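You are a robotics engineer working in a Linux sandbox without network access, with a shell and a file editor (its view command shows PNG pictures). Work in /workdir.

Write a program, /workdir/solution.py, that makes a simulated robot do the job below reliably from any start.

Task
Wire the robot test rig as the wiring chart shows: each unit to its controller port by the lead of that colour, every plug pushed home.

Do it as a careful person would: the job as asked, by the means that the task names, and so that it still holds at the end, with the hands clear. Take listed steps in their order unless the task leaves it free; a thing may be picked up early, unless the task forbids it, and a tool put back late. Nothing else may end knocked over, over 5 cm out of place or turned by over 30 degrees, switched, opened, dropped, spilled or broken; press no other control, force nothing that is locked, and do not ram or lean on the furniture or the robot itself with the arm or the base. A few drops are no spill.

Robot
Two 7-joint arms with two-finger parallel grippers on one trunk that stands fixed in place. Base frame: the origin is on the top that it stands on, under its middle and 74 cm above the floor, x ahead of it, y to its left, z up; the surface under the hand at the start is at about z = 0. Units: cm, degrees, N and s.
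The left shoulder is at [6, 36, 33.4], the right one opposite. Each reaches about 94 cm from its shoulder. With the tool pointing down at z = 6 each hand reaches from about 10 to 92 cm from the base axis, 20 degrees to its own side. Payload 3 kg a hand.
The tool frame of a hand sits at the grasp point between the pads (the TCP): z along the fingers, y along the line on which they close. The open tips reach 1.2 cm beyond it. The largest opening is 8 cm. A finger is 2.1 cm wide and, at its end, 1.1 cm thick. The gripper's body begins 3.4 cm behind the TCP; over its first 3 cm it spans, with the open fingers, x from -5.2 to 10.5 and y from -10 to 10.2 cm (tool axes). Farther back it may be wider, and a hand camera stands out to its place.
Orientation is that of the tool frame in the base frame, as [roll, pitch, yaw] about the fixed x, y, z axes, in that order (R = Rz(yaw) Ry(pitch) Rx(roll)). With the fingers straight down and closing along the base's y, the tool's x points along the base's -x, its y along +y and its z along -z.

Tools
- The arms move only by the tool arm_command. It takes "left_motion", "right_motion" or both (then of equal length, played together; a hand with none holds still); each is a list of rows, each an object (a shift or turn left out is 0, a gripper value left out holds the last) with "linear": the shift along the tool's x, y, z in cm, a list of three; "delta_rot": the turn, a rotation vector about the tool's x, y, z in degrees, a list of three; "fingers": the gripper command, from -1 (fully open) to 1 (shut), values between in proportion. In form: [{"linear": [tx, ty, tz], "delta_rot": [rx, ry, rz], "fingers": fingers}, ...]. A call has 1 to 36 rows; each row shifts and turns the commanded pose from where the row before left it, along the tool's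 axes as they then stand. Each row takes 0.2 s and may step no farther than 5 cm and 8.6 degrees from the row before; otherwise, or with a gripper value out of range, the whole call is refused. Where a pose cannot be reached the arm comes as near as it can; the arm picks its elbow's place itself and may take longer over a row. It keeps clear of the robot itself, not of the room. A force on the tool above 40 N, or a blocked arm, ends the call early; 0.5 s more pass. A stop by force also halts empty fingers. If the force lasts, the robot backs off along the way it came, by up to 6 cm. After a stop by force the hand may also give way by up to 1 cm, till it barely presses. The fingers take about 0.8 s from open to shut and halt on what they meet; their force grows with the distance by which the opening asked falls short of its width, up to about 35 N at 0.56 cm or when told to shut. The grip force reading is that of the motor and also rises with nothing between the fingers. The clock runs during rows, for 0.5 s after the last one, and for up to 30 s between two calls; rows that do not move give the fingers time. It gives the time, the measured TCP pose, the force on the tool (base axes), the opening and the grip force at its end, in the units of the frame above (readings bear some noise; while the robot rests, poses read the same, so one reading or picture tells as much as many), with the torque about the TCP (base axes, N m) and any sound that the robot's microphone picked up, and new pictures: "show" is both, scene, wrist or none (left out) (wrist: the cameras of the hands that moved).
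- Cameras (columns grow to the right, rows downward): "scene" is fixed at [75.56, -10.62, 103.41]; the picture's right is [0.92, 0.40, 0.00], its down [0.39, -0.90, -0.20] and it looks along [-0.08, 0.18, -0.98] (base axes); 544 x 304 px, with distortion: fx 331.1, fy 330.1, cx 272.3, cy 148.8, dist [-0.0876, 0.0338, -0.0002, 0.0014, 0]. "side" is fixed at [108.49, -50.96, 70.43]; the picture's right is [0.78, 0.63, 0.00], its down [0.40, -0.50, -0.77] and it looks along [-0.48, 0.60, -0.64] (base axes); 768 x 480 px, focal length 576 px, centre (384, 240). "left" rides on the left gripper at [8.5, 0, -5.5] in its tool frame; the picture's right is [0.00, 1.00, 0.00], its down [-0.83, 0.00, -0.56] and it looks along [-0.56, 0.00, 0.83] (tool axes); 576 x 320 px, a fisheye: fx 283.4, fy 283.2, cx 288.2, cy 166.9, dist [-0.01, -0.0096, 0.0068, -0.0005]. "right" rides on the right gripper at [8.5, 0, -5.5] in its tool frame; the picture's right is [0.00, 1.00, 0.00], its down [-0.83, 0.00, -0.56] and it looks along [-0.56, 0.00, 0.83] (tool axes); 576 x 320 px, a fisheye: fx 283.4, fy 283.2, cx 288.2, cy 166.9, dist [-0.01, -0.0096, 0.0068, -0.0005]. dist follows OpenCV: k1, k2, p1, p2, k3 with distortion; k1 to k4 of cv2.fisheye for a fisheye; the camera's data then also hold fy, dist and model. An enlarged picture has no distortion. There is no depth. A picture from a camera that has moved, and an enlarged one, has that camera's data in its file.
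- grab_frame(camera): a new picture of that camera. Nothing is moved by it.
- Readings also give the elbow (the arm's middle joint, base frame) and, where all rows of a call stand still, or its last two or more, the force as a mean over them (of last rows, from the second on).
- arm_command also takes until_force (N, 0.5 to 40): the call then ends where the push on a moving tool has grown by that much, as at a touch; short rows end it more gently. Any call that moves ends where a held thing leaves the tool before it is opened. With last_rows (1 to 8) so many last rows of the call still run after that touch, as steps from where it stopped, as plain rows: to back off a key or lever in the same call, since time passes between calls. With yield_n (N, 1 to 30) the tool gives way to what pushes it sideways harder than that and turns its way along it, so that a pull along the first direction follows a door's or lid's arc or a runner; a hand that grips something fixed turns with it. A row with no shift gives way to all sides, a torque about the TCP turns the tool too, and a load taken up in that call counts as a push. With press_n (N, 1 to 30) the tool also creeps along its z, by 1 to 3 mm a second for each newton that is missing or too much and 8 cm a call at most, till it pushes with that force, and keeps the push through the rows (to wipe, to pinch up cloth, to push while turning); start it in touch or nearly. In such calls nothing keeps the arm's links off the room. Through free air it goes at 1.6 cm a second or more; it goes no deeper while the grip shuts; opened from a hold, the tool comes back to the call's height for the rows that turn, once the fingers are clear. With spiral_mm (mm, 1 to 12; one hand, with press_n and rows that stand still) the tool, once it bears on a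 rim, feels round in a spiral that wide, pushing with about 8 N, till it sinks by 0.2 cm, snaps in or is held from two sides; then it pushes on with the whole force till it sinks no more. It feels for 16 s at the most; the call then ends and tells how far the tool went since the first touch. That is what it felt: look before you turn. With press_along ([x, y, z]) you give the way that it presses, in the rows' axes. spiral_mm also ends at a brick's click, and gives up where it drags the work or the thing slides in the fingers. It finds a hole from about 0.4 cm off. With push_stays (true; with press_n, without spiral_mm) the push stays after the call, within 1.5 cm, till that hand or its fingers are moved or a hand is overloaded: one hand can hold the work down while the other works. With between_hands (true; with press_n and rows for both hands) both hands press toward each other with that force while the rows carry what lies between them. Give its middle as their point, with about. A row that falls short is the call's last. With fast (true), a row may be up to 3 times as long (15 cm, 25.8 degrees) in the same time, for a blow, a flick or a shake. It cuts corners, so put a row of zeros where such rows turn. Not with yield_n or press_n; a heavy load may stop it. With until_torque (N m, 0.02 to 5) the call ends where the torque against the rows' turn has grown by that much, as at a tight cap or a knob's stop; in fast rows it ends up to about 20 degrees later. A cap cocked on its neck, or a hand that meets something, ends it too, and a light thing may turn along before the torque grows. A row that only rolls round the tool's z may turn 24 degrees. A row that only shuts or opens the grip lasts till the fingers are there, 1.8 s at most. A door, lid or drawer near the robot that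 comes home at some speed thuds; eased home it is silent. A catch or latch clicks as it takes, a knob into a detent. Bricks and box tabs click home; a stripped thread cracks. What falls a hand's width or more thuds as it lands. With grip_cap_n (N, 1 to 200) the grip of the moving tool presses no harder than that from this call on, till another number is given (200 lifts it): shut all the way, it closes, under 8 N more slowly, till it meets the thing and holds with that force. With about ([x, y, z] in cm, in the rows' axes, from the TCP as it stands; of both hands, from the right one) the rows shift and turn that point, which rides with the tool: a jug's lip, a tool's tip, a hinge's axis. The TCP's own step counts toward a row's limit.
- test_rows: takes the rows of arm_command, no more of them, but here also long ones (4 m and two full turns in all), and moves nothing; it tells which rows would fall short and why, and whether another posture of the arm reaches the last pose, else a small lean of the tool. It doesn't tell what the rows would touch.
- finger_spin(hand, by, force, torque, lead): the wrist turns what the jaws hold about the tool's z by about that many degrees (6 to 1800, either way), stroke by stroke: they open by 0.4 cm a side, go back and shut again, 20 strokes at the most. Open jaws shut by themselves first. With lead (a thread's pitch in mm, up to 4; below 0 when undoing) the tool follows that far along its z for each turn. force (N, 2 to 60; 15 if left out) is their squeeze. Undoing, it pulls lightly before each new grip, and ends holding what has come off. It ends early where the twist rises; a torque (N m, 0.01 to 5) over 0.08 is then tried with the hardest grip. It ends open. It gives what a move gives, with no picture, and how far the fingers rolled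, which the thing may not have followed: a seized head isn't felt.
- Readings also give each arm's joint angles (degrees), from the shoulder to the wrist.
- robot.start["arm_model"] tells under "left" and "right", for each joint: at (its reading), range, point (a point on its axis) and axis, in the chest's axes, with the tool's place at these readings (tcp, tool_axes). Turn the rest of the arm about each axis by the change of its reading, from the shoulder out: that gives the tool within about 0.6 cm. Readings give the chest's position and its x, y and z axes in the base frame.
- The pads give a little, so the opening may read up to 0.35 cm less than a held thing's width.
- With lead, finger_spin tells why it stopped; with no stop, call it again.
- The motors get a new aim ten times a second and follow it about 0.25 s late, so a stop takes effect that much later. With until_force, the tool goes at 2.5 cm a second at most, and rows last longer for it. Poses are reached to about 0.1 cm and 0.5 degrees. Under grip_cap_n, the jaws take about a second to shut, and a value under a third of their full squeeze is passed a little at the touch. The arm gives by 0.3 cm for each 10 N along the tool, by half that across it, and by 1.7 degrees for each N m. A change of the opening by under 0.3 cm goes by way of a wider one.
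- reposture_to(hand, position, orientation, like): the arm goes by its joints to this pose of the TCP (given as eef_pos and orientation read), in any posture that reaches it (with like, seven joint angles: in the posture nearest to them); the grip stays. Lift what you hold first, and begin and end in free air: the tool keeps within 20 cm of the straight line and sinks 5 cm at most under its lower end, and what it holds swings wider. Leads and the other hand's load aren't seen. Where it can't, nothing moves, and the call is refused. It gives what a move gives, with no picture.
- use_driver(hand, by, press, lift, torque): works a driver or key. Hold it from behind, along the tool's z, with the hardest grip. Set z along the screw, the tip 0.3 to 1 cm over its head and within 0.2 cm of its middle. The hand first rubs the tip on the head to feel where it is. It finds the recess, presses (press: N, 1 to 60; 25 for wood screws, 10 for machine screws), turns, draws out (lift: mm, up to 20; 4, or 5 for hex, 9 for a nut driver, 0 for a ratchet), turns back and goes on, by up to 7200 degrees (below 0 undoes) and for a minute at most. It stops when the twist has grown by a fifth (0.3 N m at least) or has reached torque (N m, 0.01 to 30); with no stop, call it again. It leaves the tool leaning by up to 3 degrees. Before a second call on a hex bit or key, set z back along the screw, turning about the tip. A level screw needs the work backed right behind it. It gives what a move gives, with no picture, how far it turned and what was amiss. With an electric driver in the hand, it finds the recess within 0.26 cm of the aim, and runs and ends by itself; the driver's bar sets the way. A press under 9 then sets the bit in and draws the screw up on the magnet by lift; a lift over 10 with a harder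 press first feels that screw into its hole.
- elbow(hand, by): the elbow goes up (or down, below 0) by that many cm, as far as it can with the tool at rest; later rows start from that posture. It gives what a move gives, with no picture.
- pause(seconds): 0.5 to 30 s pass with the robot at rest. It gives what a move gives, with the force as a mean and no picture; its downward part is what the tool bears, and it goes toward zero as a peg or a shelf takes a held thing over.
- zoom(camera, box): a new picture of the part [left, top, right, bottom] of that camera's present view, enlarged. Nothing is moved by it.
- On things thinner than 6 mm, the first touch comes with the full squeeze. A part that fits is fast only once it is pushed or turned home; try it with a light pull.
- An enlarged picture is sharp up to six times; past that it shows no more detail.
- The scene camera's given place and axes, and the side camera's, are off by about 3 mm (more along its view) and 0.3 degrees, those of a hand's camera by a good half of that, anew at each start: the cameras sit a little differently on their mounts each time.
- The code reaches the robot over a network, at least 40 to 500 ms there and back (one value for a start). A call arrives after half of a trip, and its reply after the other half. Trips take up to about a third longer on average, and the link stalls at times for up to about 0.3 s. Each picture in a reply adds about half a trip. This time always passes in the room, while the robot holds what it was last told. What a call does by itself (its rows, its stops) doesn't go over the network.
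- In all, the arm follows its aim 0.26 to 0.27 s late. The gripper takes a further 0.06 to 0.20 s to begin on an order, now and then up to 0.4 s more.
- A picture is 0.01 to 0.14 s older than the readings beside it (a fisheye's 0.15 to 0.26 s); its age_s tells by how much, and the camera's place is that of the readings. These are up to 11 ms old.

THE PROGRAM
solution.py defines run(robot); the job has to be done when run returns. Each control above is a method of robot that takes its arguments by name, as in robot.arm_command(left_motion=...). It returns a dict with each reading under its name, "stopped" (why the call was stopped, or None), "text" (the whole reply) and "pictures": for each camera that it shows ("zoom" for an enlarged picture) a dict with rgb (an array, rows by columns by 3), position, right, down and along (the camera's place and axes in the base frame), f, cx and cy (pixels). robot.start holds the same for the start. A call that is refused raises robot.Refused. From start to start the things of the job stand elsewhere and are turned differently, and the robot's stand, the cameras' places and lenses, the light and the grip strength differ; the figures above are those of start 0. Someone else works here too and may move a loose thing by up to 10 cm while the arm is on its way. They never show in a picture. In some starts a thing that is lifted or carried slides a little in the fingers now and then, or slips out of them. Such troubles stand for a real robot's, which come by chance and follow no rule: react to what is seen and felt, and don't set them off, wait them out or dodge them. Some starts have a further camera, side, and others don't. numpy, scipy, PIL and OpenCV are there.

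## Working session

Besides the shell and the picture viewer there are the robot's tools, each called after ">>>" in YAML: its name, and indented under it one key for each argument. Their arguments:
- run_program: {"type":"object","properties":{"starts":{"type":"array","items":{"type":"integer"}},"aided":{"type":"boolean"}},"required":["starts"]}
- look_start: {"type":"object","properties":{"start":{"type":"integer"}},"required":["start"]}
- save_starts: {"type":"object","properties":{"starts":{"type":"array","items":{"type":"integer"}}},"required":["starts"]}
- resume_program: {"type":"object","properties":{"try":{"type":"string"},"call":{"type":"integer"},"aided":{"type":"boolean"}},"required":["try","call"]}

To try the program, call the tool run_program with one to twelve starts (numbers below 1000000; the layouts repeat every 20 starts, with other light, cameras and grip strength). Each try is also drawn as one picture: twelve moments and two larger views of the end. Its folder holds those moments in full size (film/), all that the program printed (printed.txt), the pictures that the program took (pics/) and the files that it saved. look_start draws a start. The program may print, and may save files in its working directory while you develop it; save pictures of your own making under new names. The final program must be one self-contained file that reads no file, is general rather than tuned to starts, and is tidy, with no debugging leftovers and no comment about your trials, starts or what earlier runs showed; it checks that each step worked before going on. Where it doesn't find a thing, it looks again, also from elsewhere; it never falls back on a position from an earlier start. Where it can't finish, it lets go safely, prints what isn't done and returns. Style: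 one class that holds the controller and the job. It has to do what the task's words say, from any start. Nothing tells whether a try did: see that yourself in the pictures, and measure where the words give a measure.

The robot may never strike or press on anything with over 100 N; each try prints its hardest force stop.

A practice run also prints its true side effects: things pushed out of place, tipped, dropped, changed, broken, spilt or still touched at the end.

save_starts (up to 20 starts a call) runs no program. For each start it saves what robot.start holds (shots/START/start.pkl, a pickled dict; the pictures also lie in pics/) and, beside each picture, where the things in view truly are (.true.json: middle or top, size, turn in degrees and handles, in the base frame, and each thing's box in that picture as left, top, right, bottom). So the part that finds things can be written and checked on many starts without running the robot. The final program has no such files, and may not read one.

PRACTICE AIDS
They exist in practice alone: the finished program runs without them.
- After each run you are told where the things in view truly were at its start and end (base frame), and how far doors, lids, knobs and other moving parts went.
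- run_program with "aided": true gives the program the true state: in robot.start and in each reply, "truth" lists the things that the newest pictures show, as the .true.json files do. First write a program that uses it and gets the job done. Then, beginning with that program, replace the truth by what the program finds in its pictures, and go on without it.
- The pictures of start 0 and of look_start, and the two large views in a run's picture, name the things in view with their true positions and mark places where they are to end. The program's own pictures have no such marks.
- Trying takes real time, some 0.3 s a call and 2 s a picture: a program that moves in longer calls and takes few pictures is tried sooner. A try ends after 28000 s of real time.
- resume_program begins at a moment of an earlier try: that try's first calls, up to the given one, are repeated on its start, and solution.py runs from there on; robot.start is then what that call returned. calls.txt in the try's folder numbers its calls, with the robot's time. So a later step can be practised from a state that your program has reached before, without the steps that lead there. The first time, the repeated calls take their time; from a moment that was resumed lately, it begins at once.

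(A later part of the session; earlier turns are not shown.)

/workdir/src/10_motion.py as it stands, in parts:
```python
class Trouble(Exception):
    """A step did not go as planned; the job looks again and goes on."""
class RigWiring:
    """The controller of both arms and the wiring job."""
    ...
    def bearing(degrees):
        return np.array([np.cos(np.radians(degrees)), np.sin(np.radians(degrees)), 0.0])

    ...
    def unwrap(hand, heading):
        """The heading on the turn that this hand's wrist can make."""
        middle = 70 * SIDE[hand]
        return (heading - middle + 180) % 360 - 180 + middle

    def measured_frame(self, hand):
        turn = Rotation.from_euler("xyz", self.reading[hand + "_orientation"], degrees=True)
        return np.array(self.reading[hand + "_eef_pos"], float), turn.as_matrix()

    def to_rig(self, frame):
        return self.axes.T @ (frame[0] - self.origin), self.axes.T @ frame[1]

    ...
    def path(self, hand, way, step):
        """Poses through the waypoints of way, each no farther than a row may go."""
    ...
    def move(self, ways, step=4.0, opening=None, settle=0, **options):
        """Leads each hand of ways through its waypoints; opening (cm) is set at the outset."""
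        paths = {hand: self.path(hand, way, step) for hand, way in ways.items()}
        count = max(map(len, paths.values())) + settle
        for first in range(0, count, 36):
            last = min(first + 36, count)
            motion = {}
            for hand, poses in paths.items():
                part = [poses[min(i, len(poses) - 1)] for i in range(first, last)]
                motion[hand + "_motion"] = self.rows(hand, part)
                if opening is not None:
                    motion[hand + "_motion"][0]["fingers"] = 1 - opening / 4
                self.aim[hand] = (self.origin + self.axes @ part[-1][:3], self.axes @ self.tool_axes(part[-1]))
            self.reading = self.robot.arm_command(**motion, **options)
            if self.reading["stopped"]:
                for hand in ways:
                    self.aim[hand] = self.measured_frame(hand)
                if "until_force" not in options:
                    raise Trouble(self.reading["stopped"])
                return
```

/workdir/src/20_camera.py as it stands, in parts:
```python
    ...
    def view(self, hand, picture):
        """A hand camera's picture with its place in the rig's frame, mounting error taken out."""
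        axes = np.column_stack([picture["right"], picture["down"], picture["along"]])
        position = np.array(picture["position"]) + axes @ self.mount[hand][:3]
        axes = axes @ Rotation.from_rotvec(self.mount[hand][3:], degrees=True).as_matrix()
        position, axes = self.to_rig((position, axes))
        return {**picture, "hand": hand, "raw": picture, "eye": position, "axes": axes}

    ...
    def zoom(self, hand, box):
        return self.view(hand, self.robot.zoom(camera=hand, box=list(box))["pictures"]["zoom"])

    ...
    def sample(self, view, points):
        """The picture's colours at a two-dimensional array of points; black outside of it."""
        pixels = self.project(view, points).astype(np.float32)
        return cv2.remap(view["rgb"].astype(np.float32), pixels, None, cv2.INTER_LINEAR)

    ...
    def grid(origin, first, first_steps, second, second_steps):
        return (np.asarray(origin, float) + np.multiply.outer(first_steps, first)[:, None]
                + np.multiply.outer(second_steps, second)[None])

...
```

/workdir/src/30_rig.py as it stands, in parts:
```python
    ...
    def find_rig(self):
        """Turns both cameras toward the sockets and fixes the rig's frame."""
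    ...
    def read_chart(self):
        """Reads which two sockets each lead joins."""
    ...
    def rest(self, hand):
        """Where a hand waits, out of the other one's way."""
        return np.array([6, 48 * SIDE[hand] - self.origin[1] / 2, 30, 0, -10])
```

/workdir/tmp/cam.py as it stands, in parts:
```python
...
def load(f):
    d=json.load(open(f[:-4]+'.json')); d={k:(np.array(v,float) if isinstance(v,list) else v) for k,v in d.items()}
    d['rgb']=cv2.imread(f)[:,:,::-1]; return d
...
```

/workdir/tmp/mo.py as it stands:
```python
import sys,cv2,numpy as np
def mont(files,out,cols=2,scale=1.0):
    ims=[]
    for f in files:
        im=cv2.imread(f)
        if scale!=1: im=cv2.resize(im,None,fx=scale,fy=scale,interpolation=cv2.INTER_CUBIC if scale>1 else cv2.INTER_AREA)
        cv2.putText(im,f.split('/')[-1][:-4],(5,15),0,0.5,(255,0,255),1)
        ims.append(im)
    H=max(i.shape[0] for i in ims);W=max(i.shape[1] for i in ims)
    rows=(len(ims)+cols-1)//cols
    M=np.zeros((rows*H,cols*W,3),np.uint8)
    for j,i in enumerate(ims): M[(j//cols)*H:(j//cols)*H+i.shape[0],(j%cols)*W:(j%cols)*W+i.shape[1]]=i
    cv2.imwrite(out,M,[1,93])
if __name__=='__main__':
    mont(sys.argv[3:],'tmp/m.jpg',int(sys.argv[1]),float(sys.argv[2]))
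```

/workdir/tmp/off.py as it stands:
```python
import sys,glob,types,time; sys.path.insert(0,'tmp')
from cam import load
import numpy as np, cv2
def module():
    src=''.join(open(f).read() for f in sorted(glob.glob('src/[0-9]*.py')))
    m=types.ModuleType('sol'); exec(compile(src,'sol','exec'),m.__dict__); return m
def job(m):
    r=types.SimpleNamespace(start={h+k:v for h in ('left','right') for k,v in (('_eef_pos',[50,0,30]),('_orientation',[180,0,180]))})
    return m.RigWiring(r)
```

View /workdir/start0/pics/000_side.png

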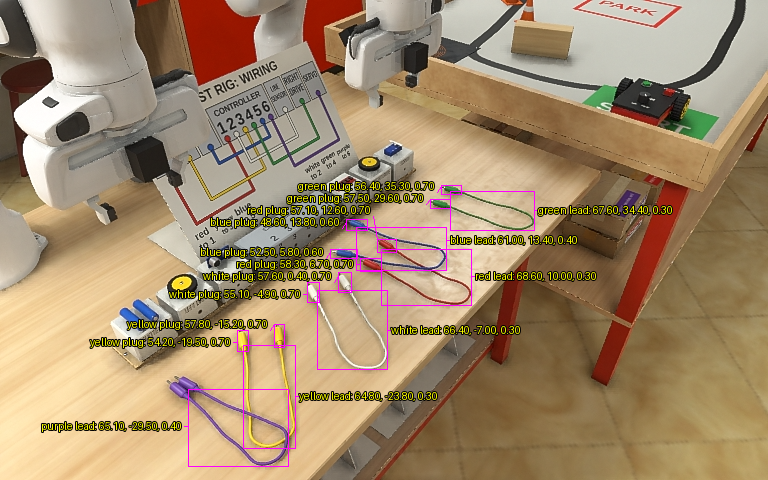

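```bash
cd /workdir && cat solution.py tmp/base2.py; ls runs/006_start1/pics; python3 tmp/mo.py 3 1 runs/006_start1/pics/00{3,4}_zoom.png runs/006_start1/pics/007_zoom.png runs/006_start12/pics/00{3,4}_zoom.png runs/006_start12/pics/007_zoom.png
```

```text
import numpy as np, cv2, pickle, time, json
from scipy.spatial.transform import Rotation as Rot
def ori(phi, tilt=0.0):
    return Rot.from_euler('z',phi+180,degrees=True).as_matrix()@np.diag([-1.,1,-1])@Rot.from_euler('y',-tilt,degrees=True).as_matrix()
class B:
    """poses are [x,y,z,phi,tilt]; phi 0: camera on the far side; tilt>0 fingers point away from the camera"""
    def __init__(s,robot):
        s.r=robot; s.last=robot.start; s.log=open('log.txt','w'); s.pics=[]
        s.q={h:np.array([*s.last[h+'_eef_pos'],180 if h=='left' else -180,0.]) for h in ('left','right')}
        s.cmd={h:s.pose(h) for h in s.q}
    def say(s,*a): print(*a,file=s.log,flush=True)
    def pose(s,h):
        return np.array(s.last[h+'_eef_pos'],float), Rot.from_euler('xyz',s.last[h+'_orientation'],degrees=True).as_matrix()
    def go(s,step=4.5,still=0,fingers=None,left=None,right=None,**kw):
        T={h:np.array(t,float) for h,t in (('left',left),('right',right)) if t is not None}
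        n=max(1,*[int(np.ceil(max(np.linalg.norm((t-s.q[h])[:3])/step,np.linalg.norm((t-s.q[h])[3:])/7.5))) for h,t in T.items()])
        rows={}
        for h,t in T.items():
            p,R=s.cmd[h]; rows[h]=[]
            for i in range(1,n+1+still):
                q=s.q[h]+(t-s.q[h])*min(i/n,1); Q=ori(*q[3:])
                rows[h].append({'linear':(R.T@(q[:3]-p)).tolist(),'delta_rot':np.degrees(Rot.from_matrix(R.T@Q).as_rotvec()).tolist()}); p,R=q[:3],Q
            if fingers is not None: rows[h][0]['fingers']=fingers
            s.cmd[h]=(p,R); s.q[h]=t
        for i in range(0,n+still,36):
            k=dict(kw)
            if i+36<n+still: k.pop('show',None)
            s.last=s.r.arm_command(**{h+'_motion':rows[h][i:i+36] for h in T},**k)
            if s.last['stopped']:
                s.say('STOP',s.last['stopped'])
                for h in T: s.cmd[h]=s.pose(h); s.q[h][:3]=s.cmd[h][0]
                break
        l=s.last
        for h in T: s.say(h,l['time_s'],l[h+'_eef_pos'],l[h+'_orientation'],'q',l[h+'_joint angles'],'elbow',l[h+'_elbow'],'F',l[h+'_force'],'w',l[h+'_width'],[x for x in l['text'].split('\n') if 'heard' in x])
        return l
def run(robot):
    b=B(robot)
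    b.go(left=[62,28,30,0,-5],right=[62,-14,30,0,-5],still=2,show='wrist')
    for h in ('left','right'): robot.zoom(camera=h,box=[130,0,446,260])
    b.go(left=[58,48,32,0,0],right=[66,0,36,0,25],still=2)
    robot.grab_frame(camera='right')
    robot.zoom(camera='right',box=[130,0,446,320])
import numpy as np, cv2, pickle, time, json
from scipy.spatial.transform import Rotation as Rot
def ori(phi, tilt=0.0):
    return Rot.from_euler('z',phi+180,degrees=True).as_matrix()@np.diag([-1.,1,-1])@Rot.from_euler('y',-tilt,degrees=True).as_matrix()
class B:
    """poses are [x,y,z,phi,tilt]; phi 0: camera on the far side; tilt>0 fingers point away from the camera"""
    def __init__(s,robot):
        s.r=robot; s.last=robot.start; s.log=open('log.txt','w'); s.pics=[]
        s.q={h:np.array([*s.last[h+'_eef_pos'],180 if h=='left' else -180,0.]) for h in ('left','right')}
        s.cmd={h:s.pose(h) for h in s.q}
    def say(s,*a): print(*a,file=s.log,flush=True)
    def pose(s,h):
        return np.array(s.last[h+'_eef_pos'],float), Rot.from_euler('xyz',s.last[h+'_orientation'],degrees=True).as_matrix()
    def go(s,step=4.5,still=0,fingers=None,left=None,right=None,**kw):
        T={h:np.array(t,float) for h,t in (('left',left),('right',right)) if t is not None}
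        n=max(1,*[int(np.ceil(max(np.linalg.norm((t-s.q[h])[:3])/step,np.linalg.norm((t-s.q[h])[3:])/7.5))) for h,t in T.items()])
        rows={}
        for h,t in T.items():
            p,R=s.cmd[h]; rows[h]=[]
            for i in range(1,n+1+still):
                q=s.q[h]+(t-s.q[h])*min(i/n,1); Q=ori(*q[3:])
                rows[h].append({'linear':(R.T@(q[:3]-p)).tolist(),'delta_rot':np.degrees(Rot.from_matrix(R.T@Q).as_rotvec()).tolist()}); p,R=q[:3],Q
            if fingers is not None: rows[h][0]['fingers']=fingers
            s.cmd[h]=(p,R); s.q[h]=t
        for i in range(0,n+still,36):
            k=dict(kw)
            if i+36<n+still: k.pop('show',None)
            s.last=s.r.arm_command(**{h+'_motion':rows[h][i:i+36] for h in T},**k)
            if s.last['stopped']:
                s.say('STOP',s.last['stopped'])
                for h in T: s.cmd[h]=s.pose(h); s.q[h][:3]=s.cmd[h][0]
                break
        l=s.last
        for h in T: s.say(h,l['time_s'],l[h+'_eef_pos'],l[h+'_orientation'],'q',l[h+'_joint angles'],'elbow',l[h+'_elbow'],'F',l[h+'_force'],'w',l[h+'_width'],[x for x in l['text'].split('\n') if 'heard' in x])
        return l
000_left.json
000_left.png
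000_right.json
000_right.png
000_scene.json
000_scene.png
000_side.json
000_side.png
001_left.json
001_left.png
001_right.json
001_right.png
003_zoom.json
003_zoom.png
004_zoom.json
004_zoom.png
006_right.json
006_right.png
007_zoom.json
007_zoom.png
```

View /workdir/tmp/m.jpg

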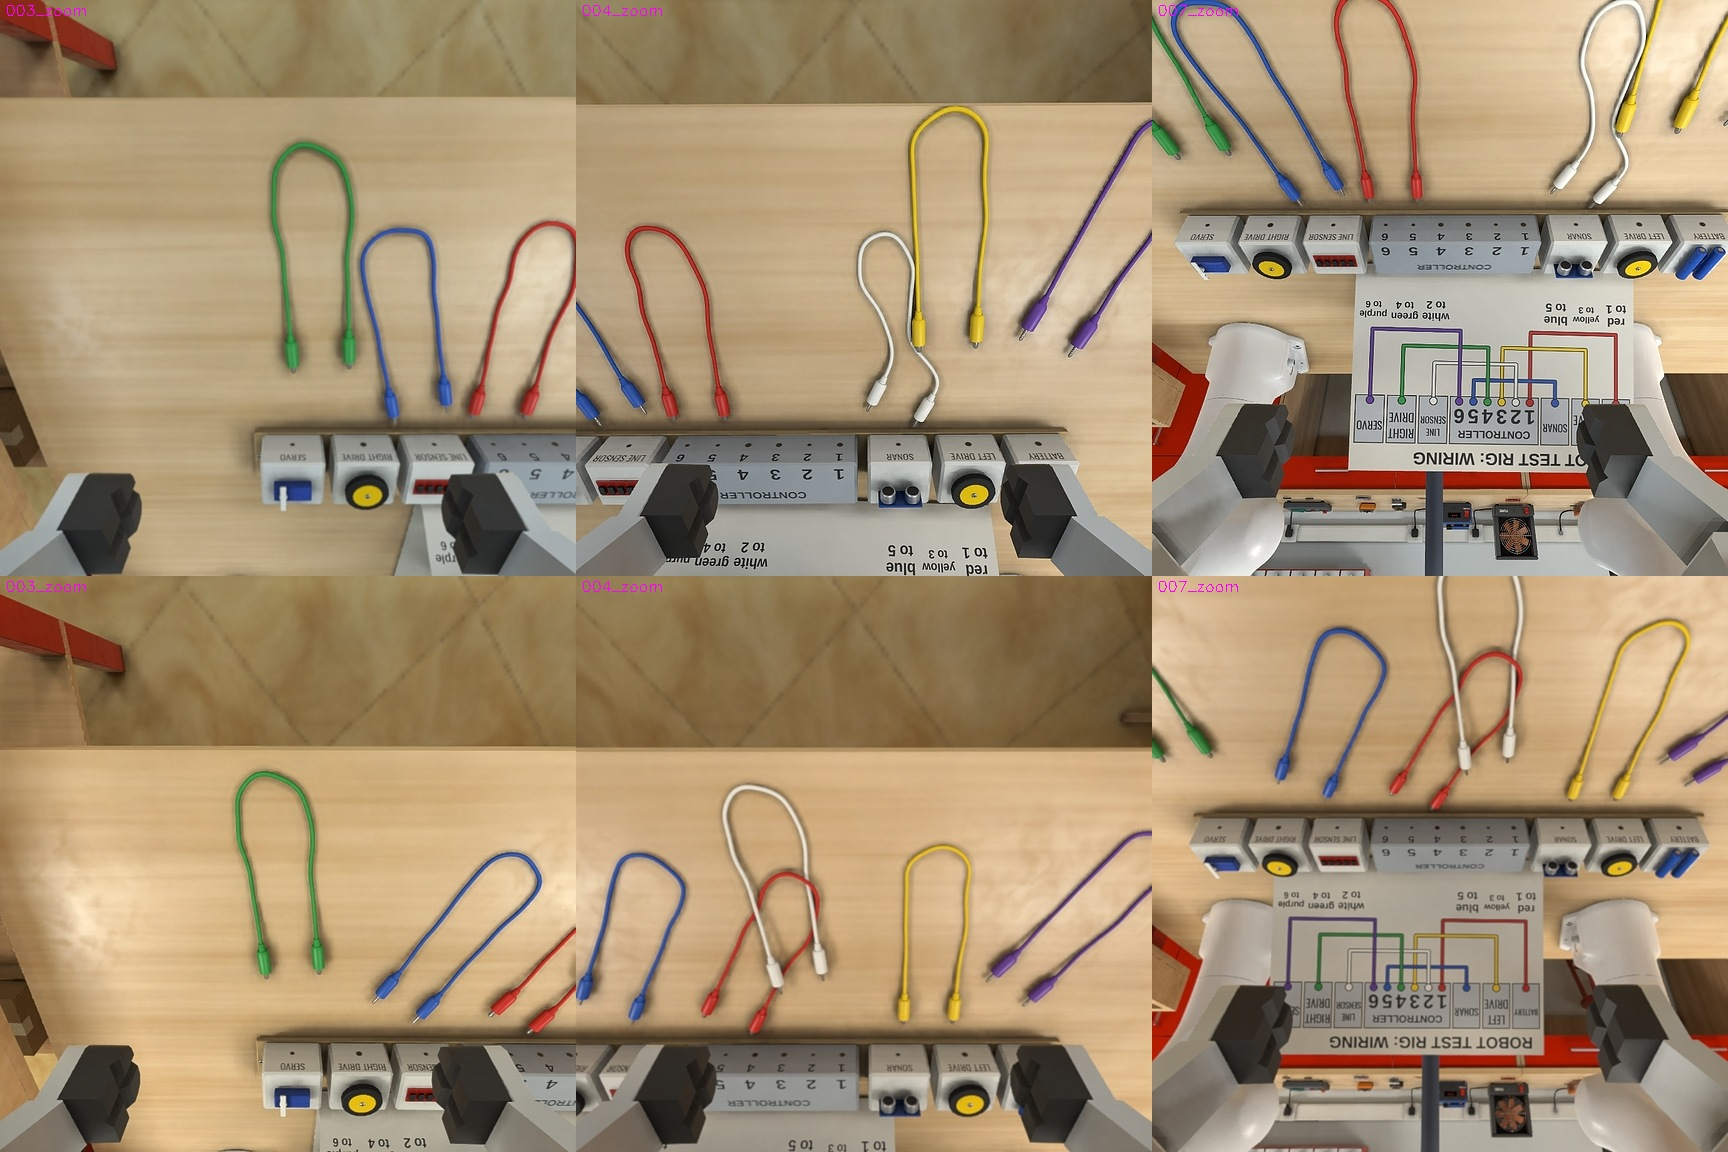

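```bash
cd /workdir && cat > build.sh <<'EOF'
#!/bin/bash
# ./build.sh [devfile...]
cd /workdir
cat src/[0-9]*.py > solution.py
for f in "$@"; do cat src/$f >> solution.py; done
python3 -m py_compile solution.py && wc -l solution.py
EOF
chmod +x build.sh
cat > src/dev.py <<'EOF'


# ---- dev logging
import pickle, time, traceback
LOG = open('log.txt', 'w')
np.set_printoptions(precision=2, suppress=True, linewidth=200)
def say(*a): print(*a, file=LOG, flush=True)
class Spy:
    def __init__(s, r): s._r = r; s.start = r.start; s.Refused = r.Refused; s.n = 0; s.job = None; s.truth = r.start.get('truth'); s.views = {}
    def __getattr__(s, name):
        f = getattr(s._r, name)
        def call(**k):
            s.n += 1
            try: out = f(**k)
            except s.Refused as e:
                say(f'#{s.n} {name} REFUSED {e}'); raise
            j = s.job
            if out.get('truth'): s.truth = out['truth']
            if name in ('zoom', 'grab_frame'):
                s.views[s.n] = dict(hand=k['camera'], truth=out.get('truth'), origin=j.origin.copy(), axes=j.axes.copy(), mount={h: m.copy() for h, m in j.mount.items()}, frames={h: j.measured_frame(h) for h in HANDS}, by=[f.name for f in traceback.extract_stack()[-5:-1]], plugged=set(j.plugged))
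                pickle.dump(s.views, open('views.pkl', 'wb'))
                say(f'#{s.n} {name} {k}')
            elif name == 'test_rows': pass
            else:
                t = f'#{s.n} t={out["time_s"]:.0f}'
                for h in HANDS:
                    if h + '_motion' in k or k.get('hand') == h:
                        p, R = j.to_rig((np.array(out[h + '_eef_pos']), Rotation.from_euler('xyz', out[h + '_orientation'], degrees=True).as_matrix()))
                        e = Rotation.from_matrix(R).as_euler('ZYX', degrees=True)
                        t += f' {h[0]}{len(k.get(h + "_motion", []))} {np.array([*p, *e[:2]])} err{np.array(out[h + "_eef_pos"]) - j.aim[h][0]} F{out[h + "_force"]} w{out[h + "_width"]}'
                        if QS: t += f' q{np.round(out[h + "_joint angles"]).astype(int)} el{np.round(out[h + "_elbow"]).astype(int)}'
                o = {a: b for a, b in k.items() if 'motion' not in a}
                say(t, o or '', 'STOP ' + out['stopped'] if out['stopped'] else '', *[x for x in out['text'].split('\n') if not any(x.startswith(w) for w in ('left', 'right', 'time_s', 'chest', 'truth'))][:4] if (o or 'heard' in out['text']) else '')
            return out
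        return call
QS = True
def make(robot):
    spy = Spy(robot); job = RigWiring(spy); spy.job = job
    return spy, job
EOF
python3 - <<'EOF'
import re
p='/workdir/src/10_motion.py'
s=open(p).read()
s=s.replace('''                if "until_force" not in options:
                    raise Trouble(self.reading["stopped"])
                return
''','''                if "until_force" not in options:
                    raise Trouble(self.reading["stopped"])
                return
''')
open(p,'w').write(s)
EOF
cat > src/x1.py <<'EOF'

def run(robot):
    spy, j = make(robot)
    j.find_rig()
    say('rig', j.origin, np.degrees(np.arctan2(j.axes[1,0], j.axes[0,0])), j.mount)
    j.read_chart()
    say(j.wiring)
    print(j.origin, np.degrees(np.arctan2(j.axes[1,0], j.axes[0,0])).round(2), ''.join(str(v) for v in j.wiring.values()))
    j.move({h: [19, 20 * SIDE[h], 30, 0, -12] for h in HANDS}, settle=2)
    for h in HANDS: j.zoom(h, (125, 0, 451, 240))
    T = [t for t in spy.truth if 'plug' in t['name']]
    for h in HANDS:
        j.robot.grab_frame(camera=h)
        T = [t for t in spy.truth if 'plug' in t['name']]
        T = sorted(T, key=lambda t: -SIDE[h] * (t['centre'][1] - j.origin[1]))
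        other = 'left' if h == 'right' else 'right'
        for t in (T[0], T[2], T[4]):
            p = j.axes.T @ (np.array(t['centre']) - j.origin); hd = j.unwrap(h, t['yaw'] - 90)
            if SIDE[h] * hd < -50 or SIDE[h] * t['centre'][1] < -12: continue
            q = p - 2.7 * j.bearing(hd)
            j.move({h: [q[0], q[1], 13, hd, 0], other: j.rest(other)}, settle=2)
            say(t)
            j.zoom(h, (208, 0, 368, 160))
        j.move({h: [19, 20 * SIDE[h], 30, 0, -12] for h in HANDS}, settle=2)
EOF
./build.sh dev.py x1.py
```

```text
386 solution.py
```

>>> run_program:
  starts: [0,3,5,6,8,10]
  aided: true

```text
start 0: the program ran to its end; ended at 51 s after 36 calls; force stops 0; side effects: none; picture: runs/007_start0/film.png
truly, at the start (base frame, cm): red lead middle [68.6, 10.0, 0.3]; red plug middle [58.3, 6.7, 0.7], turned 94.0 degrees; red plug middle [57.1, 12.6, 0.7], turned 87.0 degrees; yellow lead middle [64.8, -23.8, 0.3]; yellow plug middle [54.2, -19.5, 0.7], turned 58.0 degrees; yellow plug middle [57.8, -15.2, 0.7], turned 53.0 degrees; blue lead middle [61.0, 13.4, 0.4]; blue plug middle [52.5, 5.8, 0.6], turned 114.0 degrees; blue plug middle [48.6, 13.8, 0.6], turned 97.0 degrees; white lead middle [66.4, -7.0, 0.3]; white plug middle [55.1, -4.9, 0.7], turned 65.0 degrees; white plug middle [57.6, 0.4, 0.7], turned 65.0 degrees; green lead middle [67.6, 34.4, 0.3]; green plug middle [57.5, 29.6, 0.7], turned 101.0 degrees; green plug middle [56.4, 35.3, 0.7], turned 101.0 degrees; purple lead middle [65.1, -29.5, 0.4]
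truly, at the end (base frame, cm): red lead middle [68.6, 10.0, 0.3]; red plug middle [58.3, 6.7, 0.7], turned 94.0 degrees; red plug middle [57.1, 12.6, 0.7], turned 87.0 degrees; yellow lead middle [64.8, -23.8, 0.3]; yellow plug middle [54.2, -19.5, 0.7], turned 58.0 degrees; yellow plug middle [57.8, -15.2, 0.7], turned 53.0 degrees; blue lead middle [61.0, 13.4, 0.4]; blue plug middle [52.5, 5.8, 0.6], turned 114.0 degrees; blue plug middle [48.6, 13.8, 0.6], turned 97.0 degrees; white lead middle [66.4, -7.0, 0.3]; white plug middle [55.1, -4.9, 0.7], turned 65.0 degrees; white plug middle [57.6, 0.4, 0.7], turned 65.0 degrees; green lead middle [67.6, 34.4, 0.3]; green plug middle [57.5, 29.6, 0.7], turned 101.0 degrees; green plug middle [56.4, 35.3, 0.7], turned 101.0 degrees; purple lead middle [65.1, -29.5, 0.4]
[46.07  1.98  0.  ] 0.0 [0, 3][1, 5][6, 10][2, 7][8, 11][4, 9]

start 3: the program ran to its end; ended at 60 s after 40 calls; force stops 0; side effects: none; picture: runs/007_start3/film.png
truly, at the start (base frame, cm): red lead middle [64.6, 12.2, 0.3]; red plug middle [53.3, 11.0, 0.7], turned 81.0 degrees; red plug middle [54.2, 16.8, 0.7], turned 81.0 degrees; yellow lead middle [71.0, -12.3, 0.3]; yellow plug middle [59.7, -12.4, 0.7], turned 76.0 degrees; yellow plug middle [61.1, -6.8, 0.7], turned 76.0 degrees; blue lead middle [70.5, 28.0, 0.4]; blue plug middle [59.7, 22.4, 0.7], turned 106.0 degrees; blue plug middle [60.1, 27.2, 0.7], turned 117.0 degrees; white lead middle [60.6, 0.3, 0.3]; white plug middle [52.5, -7.9, 0.7], turned 121.0 degrees; white plug middle [49.5, -2.9, 0.7], turned 121.0 degrees; green lead middle [64.4, 34.6, 0.4]; green plug middle [53.6, 34.0, 0.6], turned 76.0 degrees; green plug middle [54.0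, 39.7, 0.7], turned 77.0 degrees; purple lead middle [68.0, -24.9, 0.3]
truly, at the end (base frame, cm): red lead middle [64.6, 12.2, 0.3]; red plug middle [53.3, 11.0, 0.7], turned 81.0 degrees; red plug middle [54.2, 16.8, 0.7], turned 81.0 degrees; yellow lead middle [71.0, -12.3, 0.3]; yellow plug middle [59.7, -12.4, 0.7], turned 76.0 degrees; yellow plug middle [61.1, -6.8, 0.7], turned 76.0 degrees; blue lead middle [70.5, 28.0, 0.4]; blue plug middle [59.7, 22.4, 0.7], turned 106.0 degrees; blue plug middle [60.1, 27.2, 0.7], turned 117.0 degrees; white lead middle [60.6, 0.3, 0.3]; white plug middle [52.5, -7.9, 0.7], turned 121.0 degrees; white plug middle [49.5, -2.9, 0.7], turned 121.0 degrees; green lead middle [64.4, 34.6, 0.4]; green plug middle [53.6, 34.0, 0.6], turned 76.0 degrees; green plug middle [54.0, 39.7, 0.7], turned 77.0 degrees; purple lead middle [68.0, -24.9, 0.3]
[46.06  7.    0.  ] 0.13 [0, 3][1, 5][6, 10][2, 7][8, 11][4, 9]

start 5: the program ran to its end; ended at 49 s after 38 calls; force stops 0; side effects: none; picture: runs/007_start5/film.png
truly, at the start (base frame, cm): red lead middle [60.4, -3.4, 0.5]; red plug middle [49.7, 0.0, 0.7], turned 58.0 degrees; red plug middle [52.9, 5.1, 0.7], turned 54.0 degrees; yellow lead middle [56.5, -22.6, 0.3]; yellow plug middle [45.7, -26.0, 0.7], turned 93.0 degrees; yellow plug middle [45.4, -20.2, 0.7], turned 93.0 degrees; blue lead middle [54.6, 7.7, 0.5]; blue plug middle [43.8, 6.0, 0.7], turned 91.0 degrees; blue plug middle [43.7, 11.8, 0.7], turned 91.0 degrees; white lead middle [57.1, -2.7, 0.4]; white plug middle [49.6, -11.5, 0.6], turned 125.0 degrees; white plug middle [46.4, -6.7, 0.6], turned 125.0 degrees; green lead middle [58.8, 20.8, 0.3]; green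 plug middle [48.2, 24.8, 0.7], turned 54.0 degrees; green plug middle [51.6, 29.5, 0.7], turned 54.0 degrees; purple lead middle [64.9, -35.6, 0.3]
truly, at the end (base frame, cm): red lead middle [60.4, -3.4, 0.5]; red plug middle [49.7, 0.0, 0.7], turned 58.0 degrees; red plug middle [52.9, 5.1, 0.7], turned 54.0 degrees; yellow lead middle [56.5, -22.6, 0.3]; yellow plug middle [45.7, -26.0, 0.7], turned 93.0 degrees; yellow plug middle [45.4, -20.2, 0.7], turned 93.0 degrees; blue lead middle [54.6, 7.7, 0.5]; blue plug middle [43.8, 6.0, 0.7], turned 91.0 degrees; blue plug middle [43.7, 11.8, 0.7], turned 91.0 degrees; white lead middle [57.1, -2.7, 0.4]; white plug middle [49.6, -11.5, 0.6], turned 125.0 degrees; white plug middle [46.4, -6.7, 0.6], turned 125.0 degrees; green lead middle [58.8, 20.8, 0.3]; green plug middle [48.2, 24.8, 0.7], turned 54.0 degrees; green plug middle [51.6, 29.5, 0.7], turned 54.0 degrees; purple lead middle [64.9, -35.6, 0.3]
[41.01 -3.07  0.  ] -0.22 [0, 3][1, 5][6, 10][2, 7][8, 11][4, 9]

start 6: the program ran to its end; ended at 50 s after 40 calls; force stops 0; side effects: none; picture: runs/007_start6/film.png
truly, at the start (base frame, cm): red lead middle [71.1, -0.1, 0.4]; red plug middle [60.8, -3.7, 0.7], turned 93.0 degrees; red plug middle [59.8, 1.8, 0.7], turned 95.0 degrees; yellow lead middle [65.5, -22.1, 0.4]; yellow plug middle [54.4, -24.8, 0.7], turned 88.0 degrees; yellow plug middle [54.8, -19.1, 0.7], turned 89.0 degrees; blue lead middle [61.5, 6.2, 0.3]; blue plug middle [51.3, 0.3, 0.7], turned 100.0 degrees; blue plug middle [50.4, 6.0, 0.7], turned 100.0 degrees; white lead middle [60.4, -4.0, 0.3]; white plug middle [50.6, -10.2, 0.7], turned 108.0 degrees; white plug middle [48.9, -4.6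, 0.7], turned 107.0 degrees; green lead middle [65.4, 26.9, 0.3]; green plug middle [54.2, 25.9, 0.7], turned 80.0 degrees; green plug middle [55.2, 31.6, 0.7], turned 80.0 degrees; purple lead middle [67.2, -25.5, 0.4]
truly, at the end (base frame, cm): red lead middle [71.1, -0.1, 0.4]; red plug middle [60.8, -3.7, 0.7], turned 93.0 degrees; red plug middle [59.8, 1.8, 0.7], turned 95.0 degrees; yellow lead middle [65.5, -22.1, 0.4]; yellow plug middle [54.4, -24.8, 0.7], turned 88.0 degrees; yellow plug middle [54.8, -19.1, 0.7], turned 89.0 degrees; blue lead middle [61.5, 6.2, 0.3]; blue plug middle [51.3, 0.3, 0.7], turned 100.0 degrees; blue plug middle [50.4, 6.0, 0.7], turned 100.0 degrees; white lead middle [60.4, -4.0, 0.3]; white plug middle [50.6, -10.2, 0.7], turned 108.0 degrees; white plug middle [48.9, -4.6, 0.7], turned 107.0 degrees; green lead middle [65.4, 26.9, 0.3]; green plug middle [54.2, 25.9, 0.7], turned 80.0 degrees; green plug middle [55.2, 31.6, 0.7], turned 80.0 degrees; purple lead middle [67.2, -25.5, 0.4]
[46.06 -2.92  0.  ] 0.17 [0, 3][1, 5][6, 10][2, 7][8, 11][4, 9]

start 8: the program ran to its end; ended at 49 s after 38 calls; force stops 0; side effects: none; picture: runs/007_start8/film.png
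truly, at the start (base frame, cm): red lead middle [60.9, -2.5, 0.3]; red plug middle [49.6, -2.3, 0.7], turned 74.0 degrees; red plug middle [51.2, 3.3, 0.7], turned 74.0 degrees; yellow lead middle [59.2, -22.5, 0.3]; yellow plug middle [47.5, -24.7, 0.7], turned 90.0 degrees; yellow plug middle [49.1, -19.1, 0.7], turned 90.0 degrees; blue lead middle [56.6, 7.9, 0.3]; blue plug middle [45.1, 7.6, 0.7], turned 77.0 degrees; blue plug middle [46.5, 13.3, 0.7], turned 77.0 degrees; white lead middle [64.8, -13.8, 0.3]; white plug middle [54.6, -14.9, 0.7], turned 75.0 degrees; white plug middle [53.3, -9.1, 0.7], turned 74.0 degrees; green lead middle [54.4, 17.2, 0.3]; green plug middle [43.4, 20.1, 0.7], turned 61.0 degrees; green plug middle [46.3, 25.1, 0.7], turned 61.0 degrees; purple lead middle [63.2, -33.1, 0.5]
truly, at the end (base frame, cm): red lead middle [60.9, -2.5, 0.3]; red plug middle [49.6, -2.3, 0.7], turned 74.0 degrees; red plug middle [51.2, 3.3, 0.7], turned 74.0 degrees; yellow lead middle [59.2, -22.5, 0.3]; yellow plug middle [47.5, -24.7, 0.7], turned 90.0 degrees; yellow plug middle [49.1, -19.1, 0.7], turned 90.0 degrees; blue lead middle [56.6, 7.9, 0.3]; blue plug middle [45.1, 7.6, 0.7], turned 77.0 degrees; blue plug middle [46.5, 13.3, 0.7], turned 77.0 degrees; white lead middle [64.8, -13.8, 0.3]; white plug middle [54.6, -14.9, 0.7], turned 75.0 degrees; white plug middle [53.3, -9.1, 0.7], turned 74.0 degrees; green lead middle [54.4, 17.2, 0.3]; green plug middle [43.4, 20.1, 0.7], turned 61.0 degrees; green plug middle [46.3, 25.1, 0.7], turned 61.0 degrees; purple lead middle [63.2, -33.1, 0.5]
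[41.03 -3.04  0.  ] -0.18 [0, 3][1, 5][6, 10][2, 7][8, 11][4, 9]

start 10: the program ran to its end; ended at 62 s after 36 calls; force stops 0; side effects: none; picture: runs/007_start10/film.png
truly, at the start (base frame, cm): red lead middle [64.0, 24.8, 0.3]; red plug middle [53.0, 22.1, 0.7], turned 89.0 degrees; red plug middle [53.1, 27.9, 0.7], turned 89.0 degrees; yellow lead middle [62.3, 4.1, 0.3]; yellow plug middle [52.0, -0.6, 0.7], turned 100.0 degrees; yellow plug middle [51.0, 5.1, 0.7], turned 100.0 degrees; blue lead middle [63.3, 33.3, 0.3]; blue plug middle [51.8, 33.4, 0.7], turned 75.0 degrees; blue plug middle [53.3, 39.0, 0.7], turned 75.0 degrees; white lead middle [56.9, 15.9, 0.3]; white plug middle [46.8, 10.4, 0.7], turned 103.0 degrees; white plug middle [45.4, 16.1, 0.7], turned 103.0 degrees; green lead middle [56.2, 39.2, 0.4]; green plug middle [45.0, 40.4, 0.7], turned 69.0 degrees; green plug middle [47.0, 45.9, 0.7], turned 69.0 degrees; purple lead middle [65.0, -7.8, 0.3]
truly, at the end (base frame, cm): red lead middle [64.0, 24.8, 0.3]; red plug middle [53.0, 22.1, 0.7], turned 89.0 degrees; red plug middle [53.1, 27.9, 0.7], turned 89.0 degrees; yellow lead middle [62.3, 4.1, 0.3]; yellow plug middle [52.0, -0.6, 0.7], turned 100.0 degrees; yellow plug middle [51.0, 5.1, 0.7], turned 100.0 degrees; blue lead middle [63.3, 33.3, 0.3]; blue plug middle [51.8, 33.4, 0.7], turned 75.0 degrees; blue plug middle [53.3, 39.0, 0.7], turned 75.0 degrees; white lead middle [56.9, 15.9, 0.3]; white plug middle [46.8, 10.4, 0.7], turned 103.0 degrees; white plug middle [45.4, 16.1, 0.7], turned 103.0 degrees; green lead middle [56.2, 39.2, 0.4]; green plug middle [45.0, 40.4, 0.7], turned 69.0 degrees; green plug middle [47.0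, 45.9, 0.7], turned 69.0 degrees; purple lead middle [65.0, -7.8, 0.3]
[41.02 17.03  0.  ] -0.02 [0, 3][1, 5][6, 10][2, 7][8, 11][4, 9]
```

```bash
cd /workdir && cut -c1-330 runs/007_start5/log.txt | grep -v zoom | head -24; ls runs/007_start5/pics | grep png | tr '\n' ' '
```

```text
#1 t=6 l27 [62.05 28.01 30.03 -0.1  -4.8 ] err[0.05 0.01 0.03] F[-0.2, -0.2, -0.4] w8.01 q[  -1    3    9  121   -1   51 -171] el[16 35 65] r27 [ 62.02 -13.99  30.02  -0.1   -5.  ] err[0.02 0.01 0.02] F[0.1, -0.5, -0.7] w8.01 q[   3    9   19  114   -6   54 -154] el[ 19 -32  64]  
#2 grab_frame {'camera': 'left'}
#3 grab_frame {'camera': 'right'}
#4 t=8 l7 [ 8.02 18.01 24.95  0.    0.1 ] err[ 0.02  0.01 -0.05] F[0.1, -0.5, -0.9] w8.01 q[   8   -6   18  138    2   48 -156] el[10 33 66] r7 [  7.94 -15.92  25.02   0.     0.2 ] err[-0.06  0.08  0.02] F[0.5, 0.2, 0.0] w8.01 q[   3   -8   19  141    4   47 -161] el[  9 -33  66]  
#7 t=11 l6 [ 4.99 22.3  13.05 28.1   0.1 ] err[-0.01  0.1   0.05] F[0.4, 0.2, 1.0] w8.01 q[   6    3   16  150   -2   27 -128] el[16 33 64] r6 [  5.07 -11.65  13.01  28.     0.3 ] err[0.07 0.15 0.01] F[0.2, -0.8, -0.1] w8.01 q[   6    7   21  146   -5   28 -176] el[ 17 -32  64]  
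#10 t=13 l7 [ 4.05 18.02 10.    0.1  11.9 ] err[0.05 0.02 0.  ] F[0.4, 0.2, 0.2] w8.01 q[   5   13   21  141    1   37 -155] el[20 32 63] r7 [  4.   -15.99  10.05  -0.1   12.  ] err[0.   0.01 0.05] F[0.3, -0.4, -0.4] w8.01 q[   4   11   18  144    2   37 -160] el[ 20 -32  63]  
#13 t=15 l7 [  5.07  13.81  12.98 -27.9    0.  ] err[ 0.07  0.01 -0.02] F[-0.5, 0.2, -0.6] w8.01 q[   7    9   24  143   -8   29 -170] el[18 31 63] r7 [  5.   -20.21  13.07 -28.    -0.1 ] err[ 0.   -0.01  0.07] F[0.4, 0.5, 0.8] w8.01 q[   4    2   14  152   -1   26 -133] el[ 15 -33  65]  
rig [41.01 -3.07  0.  ] -0.2220500417893426 {'left': array([ 0.27,  0.1 , -0.01, -0.13,  0.03, -0.14]), 'right': array([ 0.12,  0.07, -0.2 ,  0.02, -0.06,  0.04])}
#16 t=19 l12 [ 5.94 49.57 29.97  0.02 -9.9 ] err[-0.06  0.04 -0.03] F[0.5, 0.3, 0.0] w8.01 q[ -15  -24    0  151    4   43 -198] el[ 1 35 65] r12 [ 4.04  0.09 24.03  0.02 27.9 ] err[0.04 0.09 0.03] F[-0.5, -0.1, -0.6] w8.01 q[  15   14   21  114   12   76 -149] el[ 20 -29  62]  
#18 t=22 l6 [ 5.96 49.55 29.96  0.02 -9.9 ] err[-0.04  0.02 -0.04] F[0.2, -0.3, -0.5] w8.01 q[ -15  -24    0  151    4   43 -198] el[ 1 35 65] r6 [ 6.03  4.98 27.02 -0.08 25.  ] err[ 0.03 -0.02  0.02] F[-0.6, 1.0, -0.6] w8.01 q[  18   18   22  104    9   79 -143] el[ 21 -28  61]  
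{'red': [0, 3], 'yellow': [1, 5], 'green': [6, 10], 'blue': [2, 7], 'purple': [8, 11], 'white': [4, 9]}
#20 t=28 l11 [ 19.02  20.02  29.99  -0.08 -11.9 ] err[ 0.02  0.02 -0.01] F[-0.3, -0.8, 0.1] w8.01 q[  -1    1   21  125   -7   43 -155] el[14 33 65] r11 [ 19.02 -19.99  29.96   0.12 -11.7 ] err[ 0.02  0.01 -0.04] F[0.8, 0.6, -0.1] w8.01 q[   4   -2   10  129   -4   41 -163] el[ 13 -34  65]  
#23 grab_frame {'camera': 'left'}
#24 t=31 l10 [  8.23  34.21  13.   -36.18   0.1 ] err[-0.04  0.01  0.  ] F[0.4, -0.4, 0.1] w8.01 q[  -8    4   14  150   -2   27 -208] el[16 35 64] r10 [  6.01 -46.53  30.02  -0.08 -10.  ] err[ 0.01 -0.06  0.02] F[-1.0, 0.0, 0.3] w8.01 q[  -7  -23  -12  150   -3   43 -197] el[  1 -37  66]  
{'name': 'green plug', 'centre': [51.6, 29.5, 0.7], 'size': [1.3, 1.3, 4.6], 'yaw': 54.0, 'tilt': 90, 'foot_top_z': [0.0, 1.3]}
#26 t=33 l8 [ 0.03 14.8  12.87  1.22 -0.1 ] err[ 0.1  -0.03 -0.13] F[-0.7, -0.6, -0.3] w8.01 q[   8    3   26  152   -3   26 -142] el[14 31 65] r8 [  6.03 -46.51  30.02  -0.08 -10.  ] err[ 0.03 -0.04  0.02] F[1.1, 0.5, -0.2] w8.01 q[  -7  -23  -12  150   -3   43 -197] el[  1 -37  66]  
{'name': 'blue plug', 'centre': [43.7, 11.8, 0.7], 'size': [1.3, 1.3, 5.0], 'yaw': 91.0, 'tilt': 90, 'foot_top_z': [0.0, 1.3]}
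#28 t=35 l7 [  9.75   9.75  13.   -35.98   0.2 ] err[ 0.08 -0.05  0.  ] F[-0.3, 0.4, -0.4] w8.01 q[   2   19   30  130  -17   35 -171] el[23 31 61] r7 [  6.03 -46.51  30.02  -0.08 -10.  ] err[ 0.03 -0.04  0.02] F[-0.4, 0.4, 0.5] w8.01 q[  -7  -23  -12  150   -3   43 -197] el[  1 -37  66]  
{'name': 'red plug', 'centre': [52.9, 5.1, 0.7], 'size': [1.3, 1.3, 4.6], 'yaw': 54.0, 'tilt': 88, 'foot_top_z': [-0.1, 1.5]}
#30 t=38 l10 [ 18.97  20.03  29.93  -0.08 -12.1 ] err[-0.03  0.03 -0.07] F[0.2, -0.8, -0.3] w8.01 q[  -6    1   26  125   -7   42 -155] el[15 33 65] r10 [ 19.13 -19.94  30.06  -0.08 -11.8 ] err[0.13 0.06 0.06] F[0.6, -0.6, 0.8] w8.01 q[   5   -2    9  129   -4   41 -163] el[ 13 -34  65]  
#31 grab_frame {'camera': 'right'}
#32 t=41 l11 [  5.99  49.44  29.95  -0.08 -10.1 ] err[-0.01 -0.09 -0.05] F[0.2, 0.5, 0.0] w8.01 q[ -16  -24    1  151    5   43 -198] el[ 1 35 65] r11 [  2.   -23.02  13.13   3.02  -0.2 ] err[-0.08  0.04  0.13] F[-0.9, -0.9, -0.3] w8.01 q[   7   -4    8  160    2   24 -169] el[ 12 -34  65]  
{'name': 'yellow plug', 'centre': [45.7, -26.0, 0.7], 'size': [1.3, 1.3, 4.6], 'yaw': 93.0, 'tilt': 90, 'foot_top_z': [0.0, 1.3]}
#34 t=43 l7 [  6.02  49.41  29.95  -0.08 -10.1 ] err[ 0.02 -0.12 -0.05] F[-0.1, -0.1, 0.3] w8.01 q[ -16  -24    1  151    5   43 -198] el[ 1 35 65] r7 [ 6.44 -9.94 13.07 35.02 -0.3 ] err[0.04 0.01 0.07] F[-0.9, -0.6, -0.8] w8.01 q[  14    9   15  143   -5   28 -182] el[ 18 -31  63]  
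000_left.png 000_right.png 000_scene.png 000_side.png 003_left.png 004_right.png 006_zoom.png 007_zoom.png 009_zoom.png 010_zoom.png 013_zoom.png 014_zoom.png 016_zoom.png 017_zoom.png 020_zoom.png 022_zoom.png 025_zoom.png 026_zoom.png 027_left.png 029_zoom.png 032_zoom.png 034_zoom.png 036_right.png 039_zoom.png 041_zoom.png 044_zoom.png 
```

```bash
cd /workdir && P=runs/007_start5/pics; python3 tmp/mo.py 3 0.9 $P/0{25,26,20,29,32,34}_zoom.png
```

```text
(no output)
```

View /workdir/tmp/m.jpg

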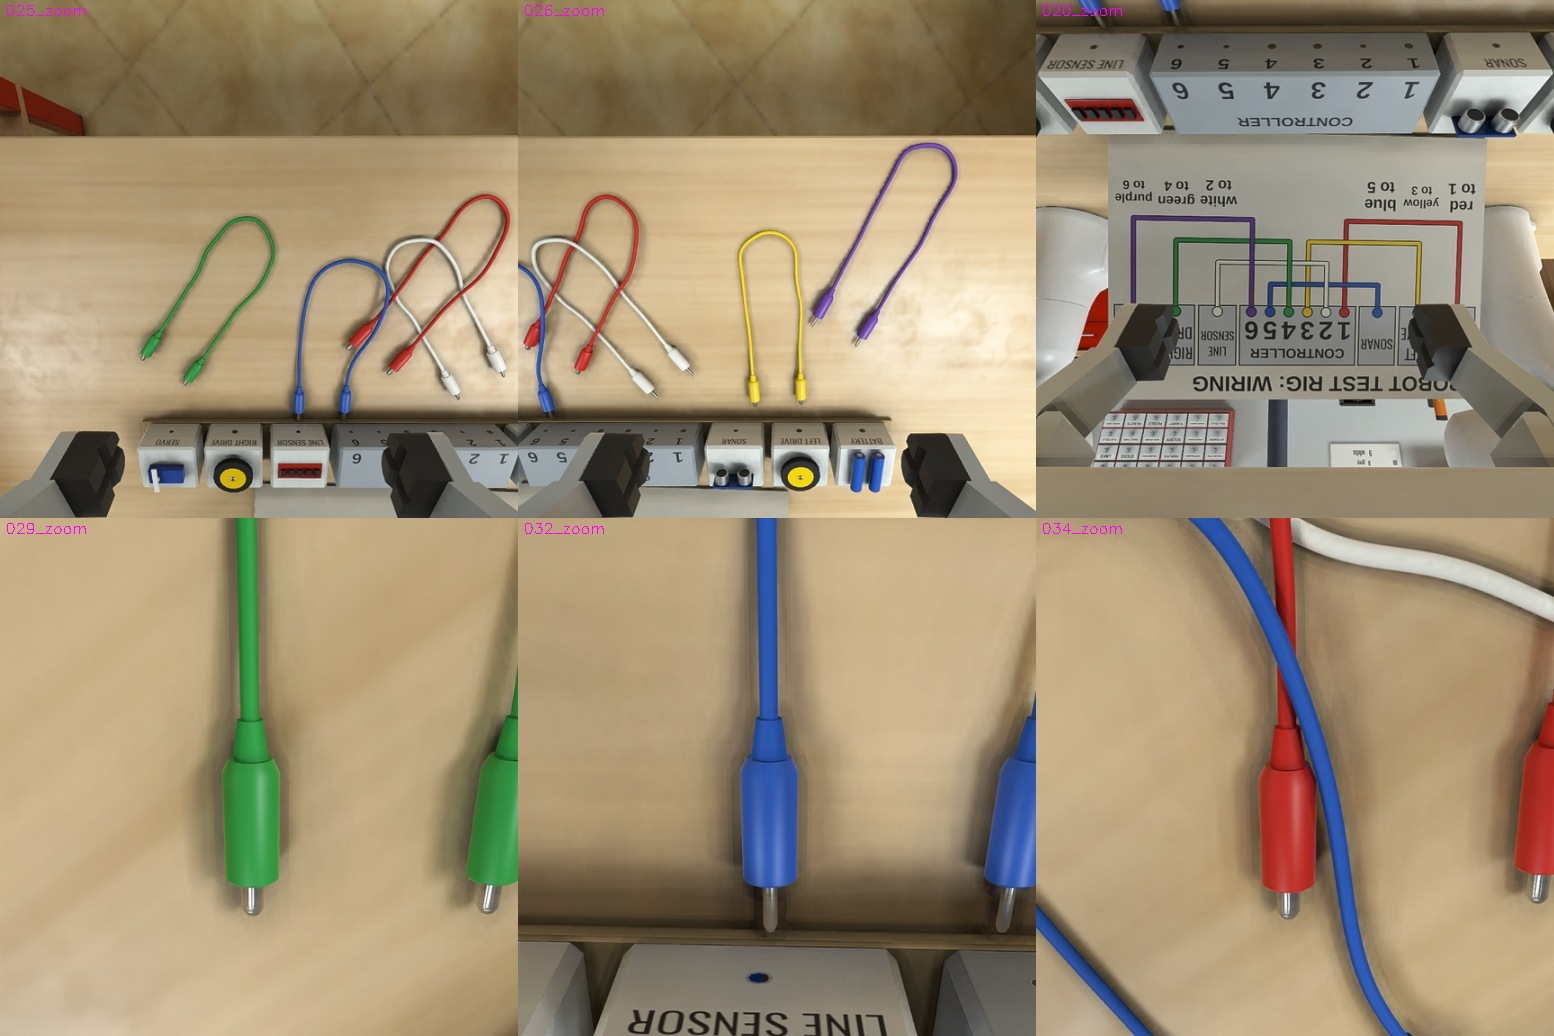

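```bash
cd /workdir && cat >> tmp/off.py <<'EOF'
import pickle,os
def views(m,j,run):
    """yield (n, meta, view) for pictures of a dev run"""
    V=pickle.load(open(run+'/views.pkl','rb'))
    files=sorted(f for f in glob.glob(run+'/pics/*.png') if not os.path.basename(f).startswith('000'))
    assert len(files)==len(V),(len(files),len(V))
    out=[]
    for f,(n,meta) in zip(files,V.items()): out.append(dict(meta,n=n,file=f))
    return out
def getview(j,meta):
    j.origin,j.axes,j.mount=meta['origin'],meta['axes'],meta['mount']; j.plugged=meta['plugged']
    p=load(meta['file']); p['rgb']=np.ascontiguousarray(p['rgb'])
    return j.view(meta['hand'],p)
EOF
cat > tmp/t.py <<'EOF'
from off import *
m=module(); j=job(m)
np.set_printoptions(precision=2,suppress=True)
for run in sorted(glob.glob('runs/007_*')):
    V=views(m,j,run)
    V=[v for v in V if 'zoom' in v['file'] and 'find_rig' not in v['by'] and 'read_chart' not in v['by']]
    print(run,[v['file'][-12:-9] for v in V])
    for meta in V[:2]:
        v=getview(j,meta)
        P=j.grid([0,0,0],[1,0,0],np.arange(3,28,.2),[0,1,0],np.arange(0,40,.2)*m.SIDE[v['hand']])
        rgb=j.sample(v,P); tab=np.median(rgb,(0,1))
        s=f'  {v["hand"]} table {tab}'
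        for t in meta['truth']:
            if 'plug' in t['name']:
                c=j.axes.T@(np.array(t['centre'])-j.origin)
                if c[1]*m.SIDE[v['hand']]<-5: continue
                col=np.median(j.sample(v,j.grid(c,j.bearing(t['yaw']-90),np.arange(-.7,.8,.1),j.bearing(t['yaw']),np.arange(-.4,.5,.1))),(0,1))
                if t['name'][:-5] not in s: s+=f' {t["name"][:-5]} {j.hue(col)-j.hue(tab)}'
        print(s)
EOF
python3 tmp/t.py
```

```text
runs/007_start0 ['023', '024', '027', '030', '032', '037', '040', '042']
  left table [173.69 151.22 115.81] red [-0.69 -0.86 -0.01] blue [ 1.31  0.49 -0.09] white [0.32 0.13 0.12] green [ 0.55  0.95 -0.23]
  right table [254.04 217.56 165.59] red [-0.8  -0.94 -0.07] yellow [-0.84  0.09  0.  ] blue [ 1.39  0.56 -0.24] white [0.4  0.15 0.  ]
runs/007_start10 ['026', '028', '031', '034', '036', '042', '044']
  left table [199.   173.41 133.91] red [-0.75 -0.89 -0.01] blue [ 1.31  0.51 -0.1 ] white [0.35 0.14 0.11] green [ 0.53  0.89 -0.22]
  right table [230.   198.28 151.84] yellow [-0.69  0.04  0.08] white [0.38 0.16 0.03]
runs/007_start3 ['028', '029', '032', '035', '037', '042', '044', '047']
  left table [214.96 193.01 158.23] red [-0.71 -0.87 -0.01] blue [1.32 0.51 0.  ] green [ 0.52  0.89 -0.19]
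  right table [198.58 177.22 145.91] red [-0.66 -0.83 -0.09] yellow [-0.94  0.01  0.1 ] white [0.31 0.12 0.1 ]
runs/007_start5 ['025', '026', '029', '032', '034', '039', '041', '044']
  left table [185.47 163.32 127.5 ] red [-1.   -1.09 -0.04] blue [ 1.25  0.48 -0.03] white [0.34 0.13 0.19] green [ 0.55  0.98 -0.22]
  right table [219.35 193.97 152.06] red [-0.82 -0.97 -0.08] yellow [-0.79  0.01  0.09] white [0.32 0.13 0.08]
runs/007_start6 ['027', '028', '032', '034', '036', '041', '043', '046']
  left table [236.81 204.5  155.33] red [-0.71 -0.86  0.01] blue [ 1.18  0.43 -0.12] white [0.39 0.14 0.07] green [ 0.5   0.88 -0.22]
  right table [223.42 189.16 141.34] red [-0.89 -1.01 -0.06] yellow [-0.77  0.02  0.07] blue [ 1.34  0.53 -0.23] white [0.35 0.13 0.07]
runs/007_start8 ['025', '027', '030', '033', '035', '040', '042', '044']
  left table [200.41 186.31 160.09] red [-0.86 -1.01 -0.01] blue [1.27 0.48 0.07] green [ 0.55  0.95 -0.17]
  right table [192.09 173.54 144.44] red [-0.72 -0.9  -0.05] yellow [-0.88 -0.    0.1 ] white [0.3  0.12 0.14]
```

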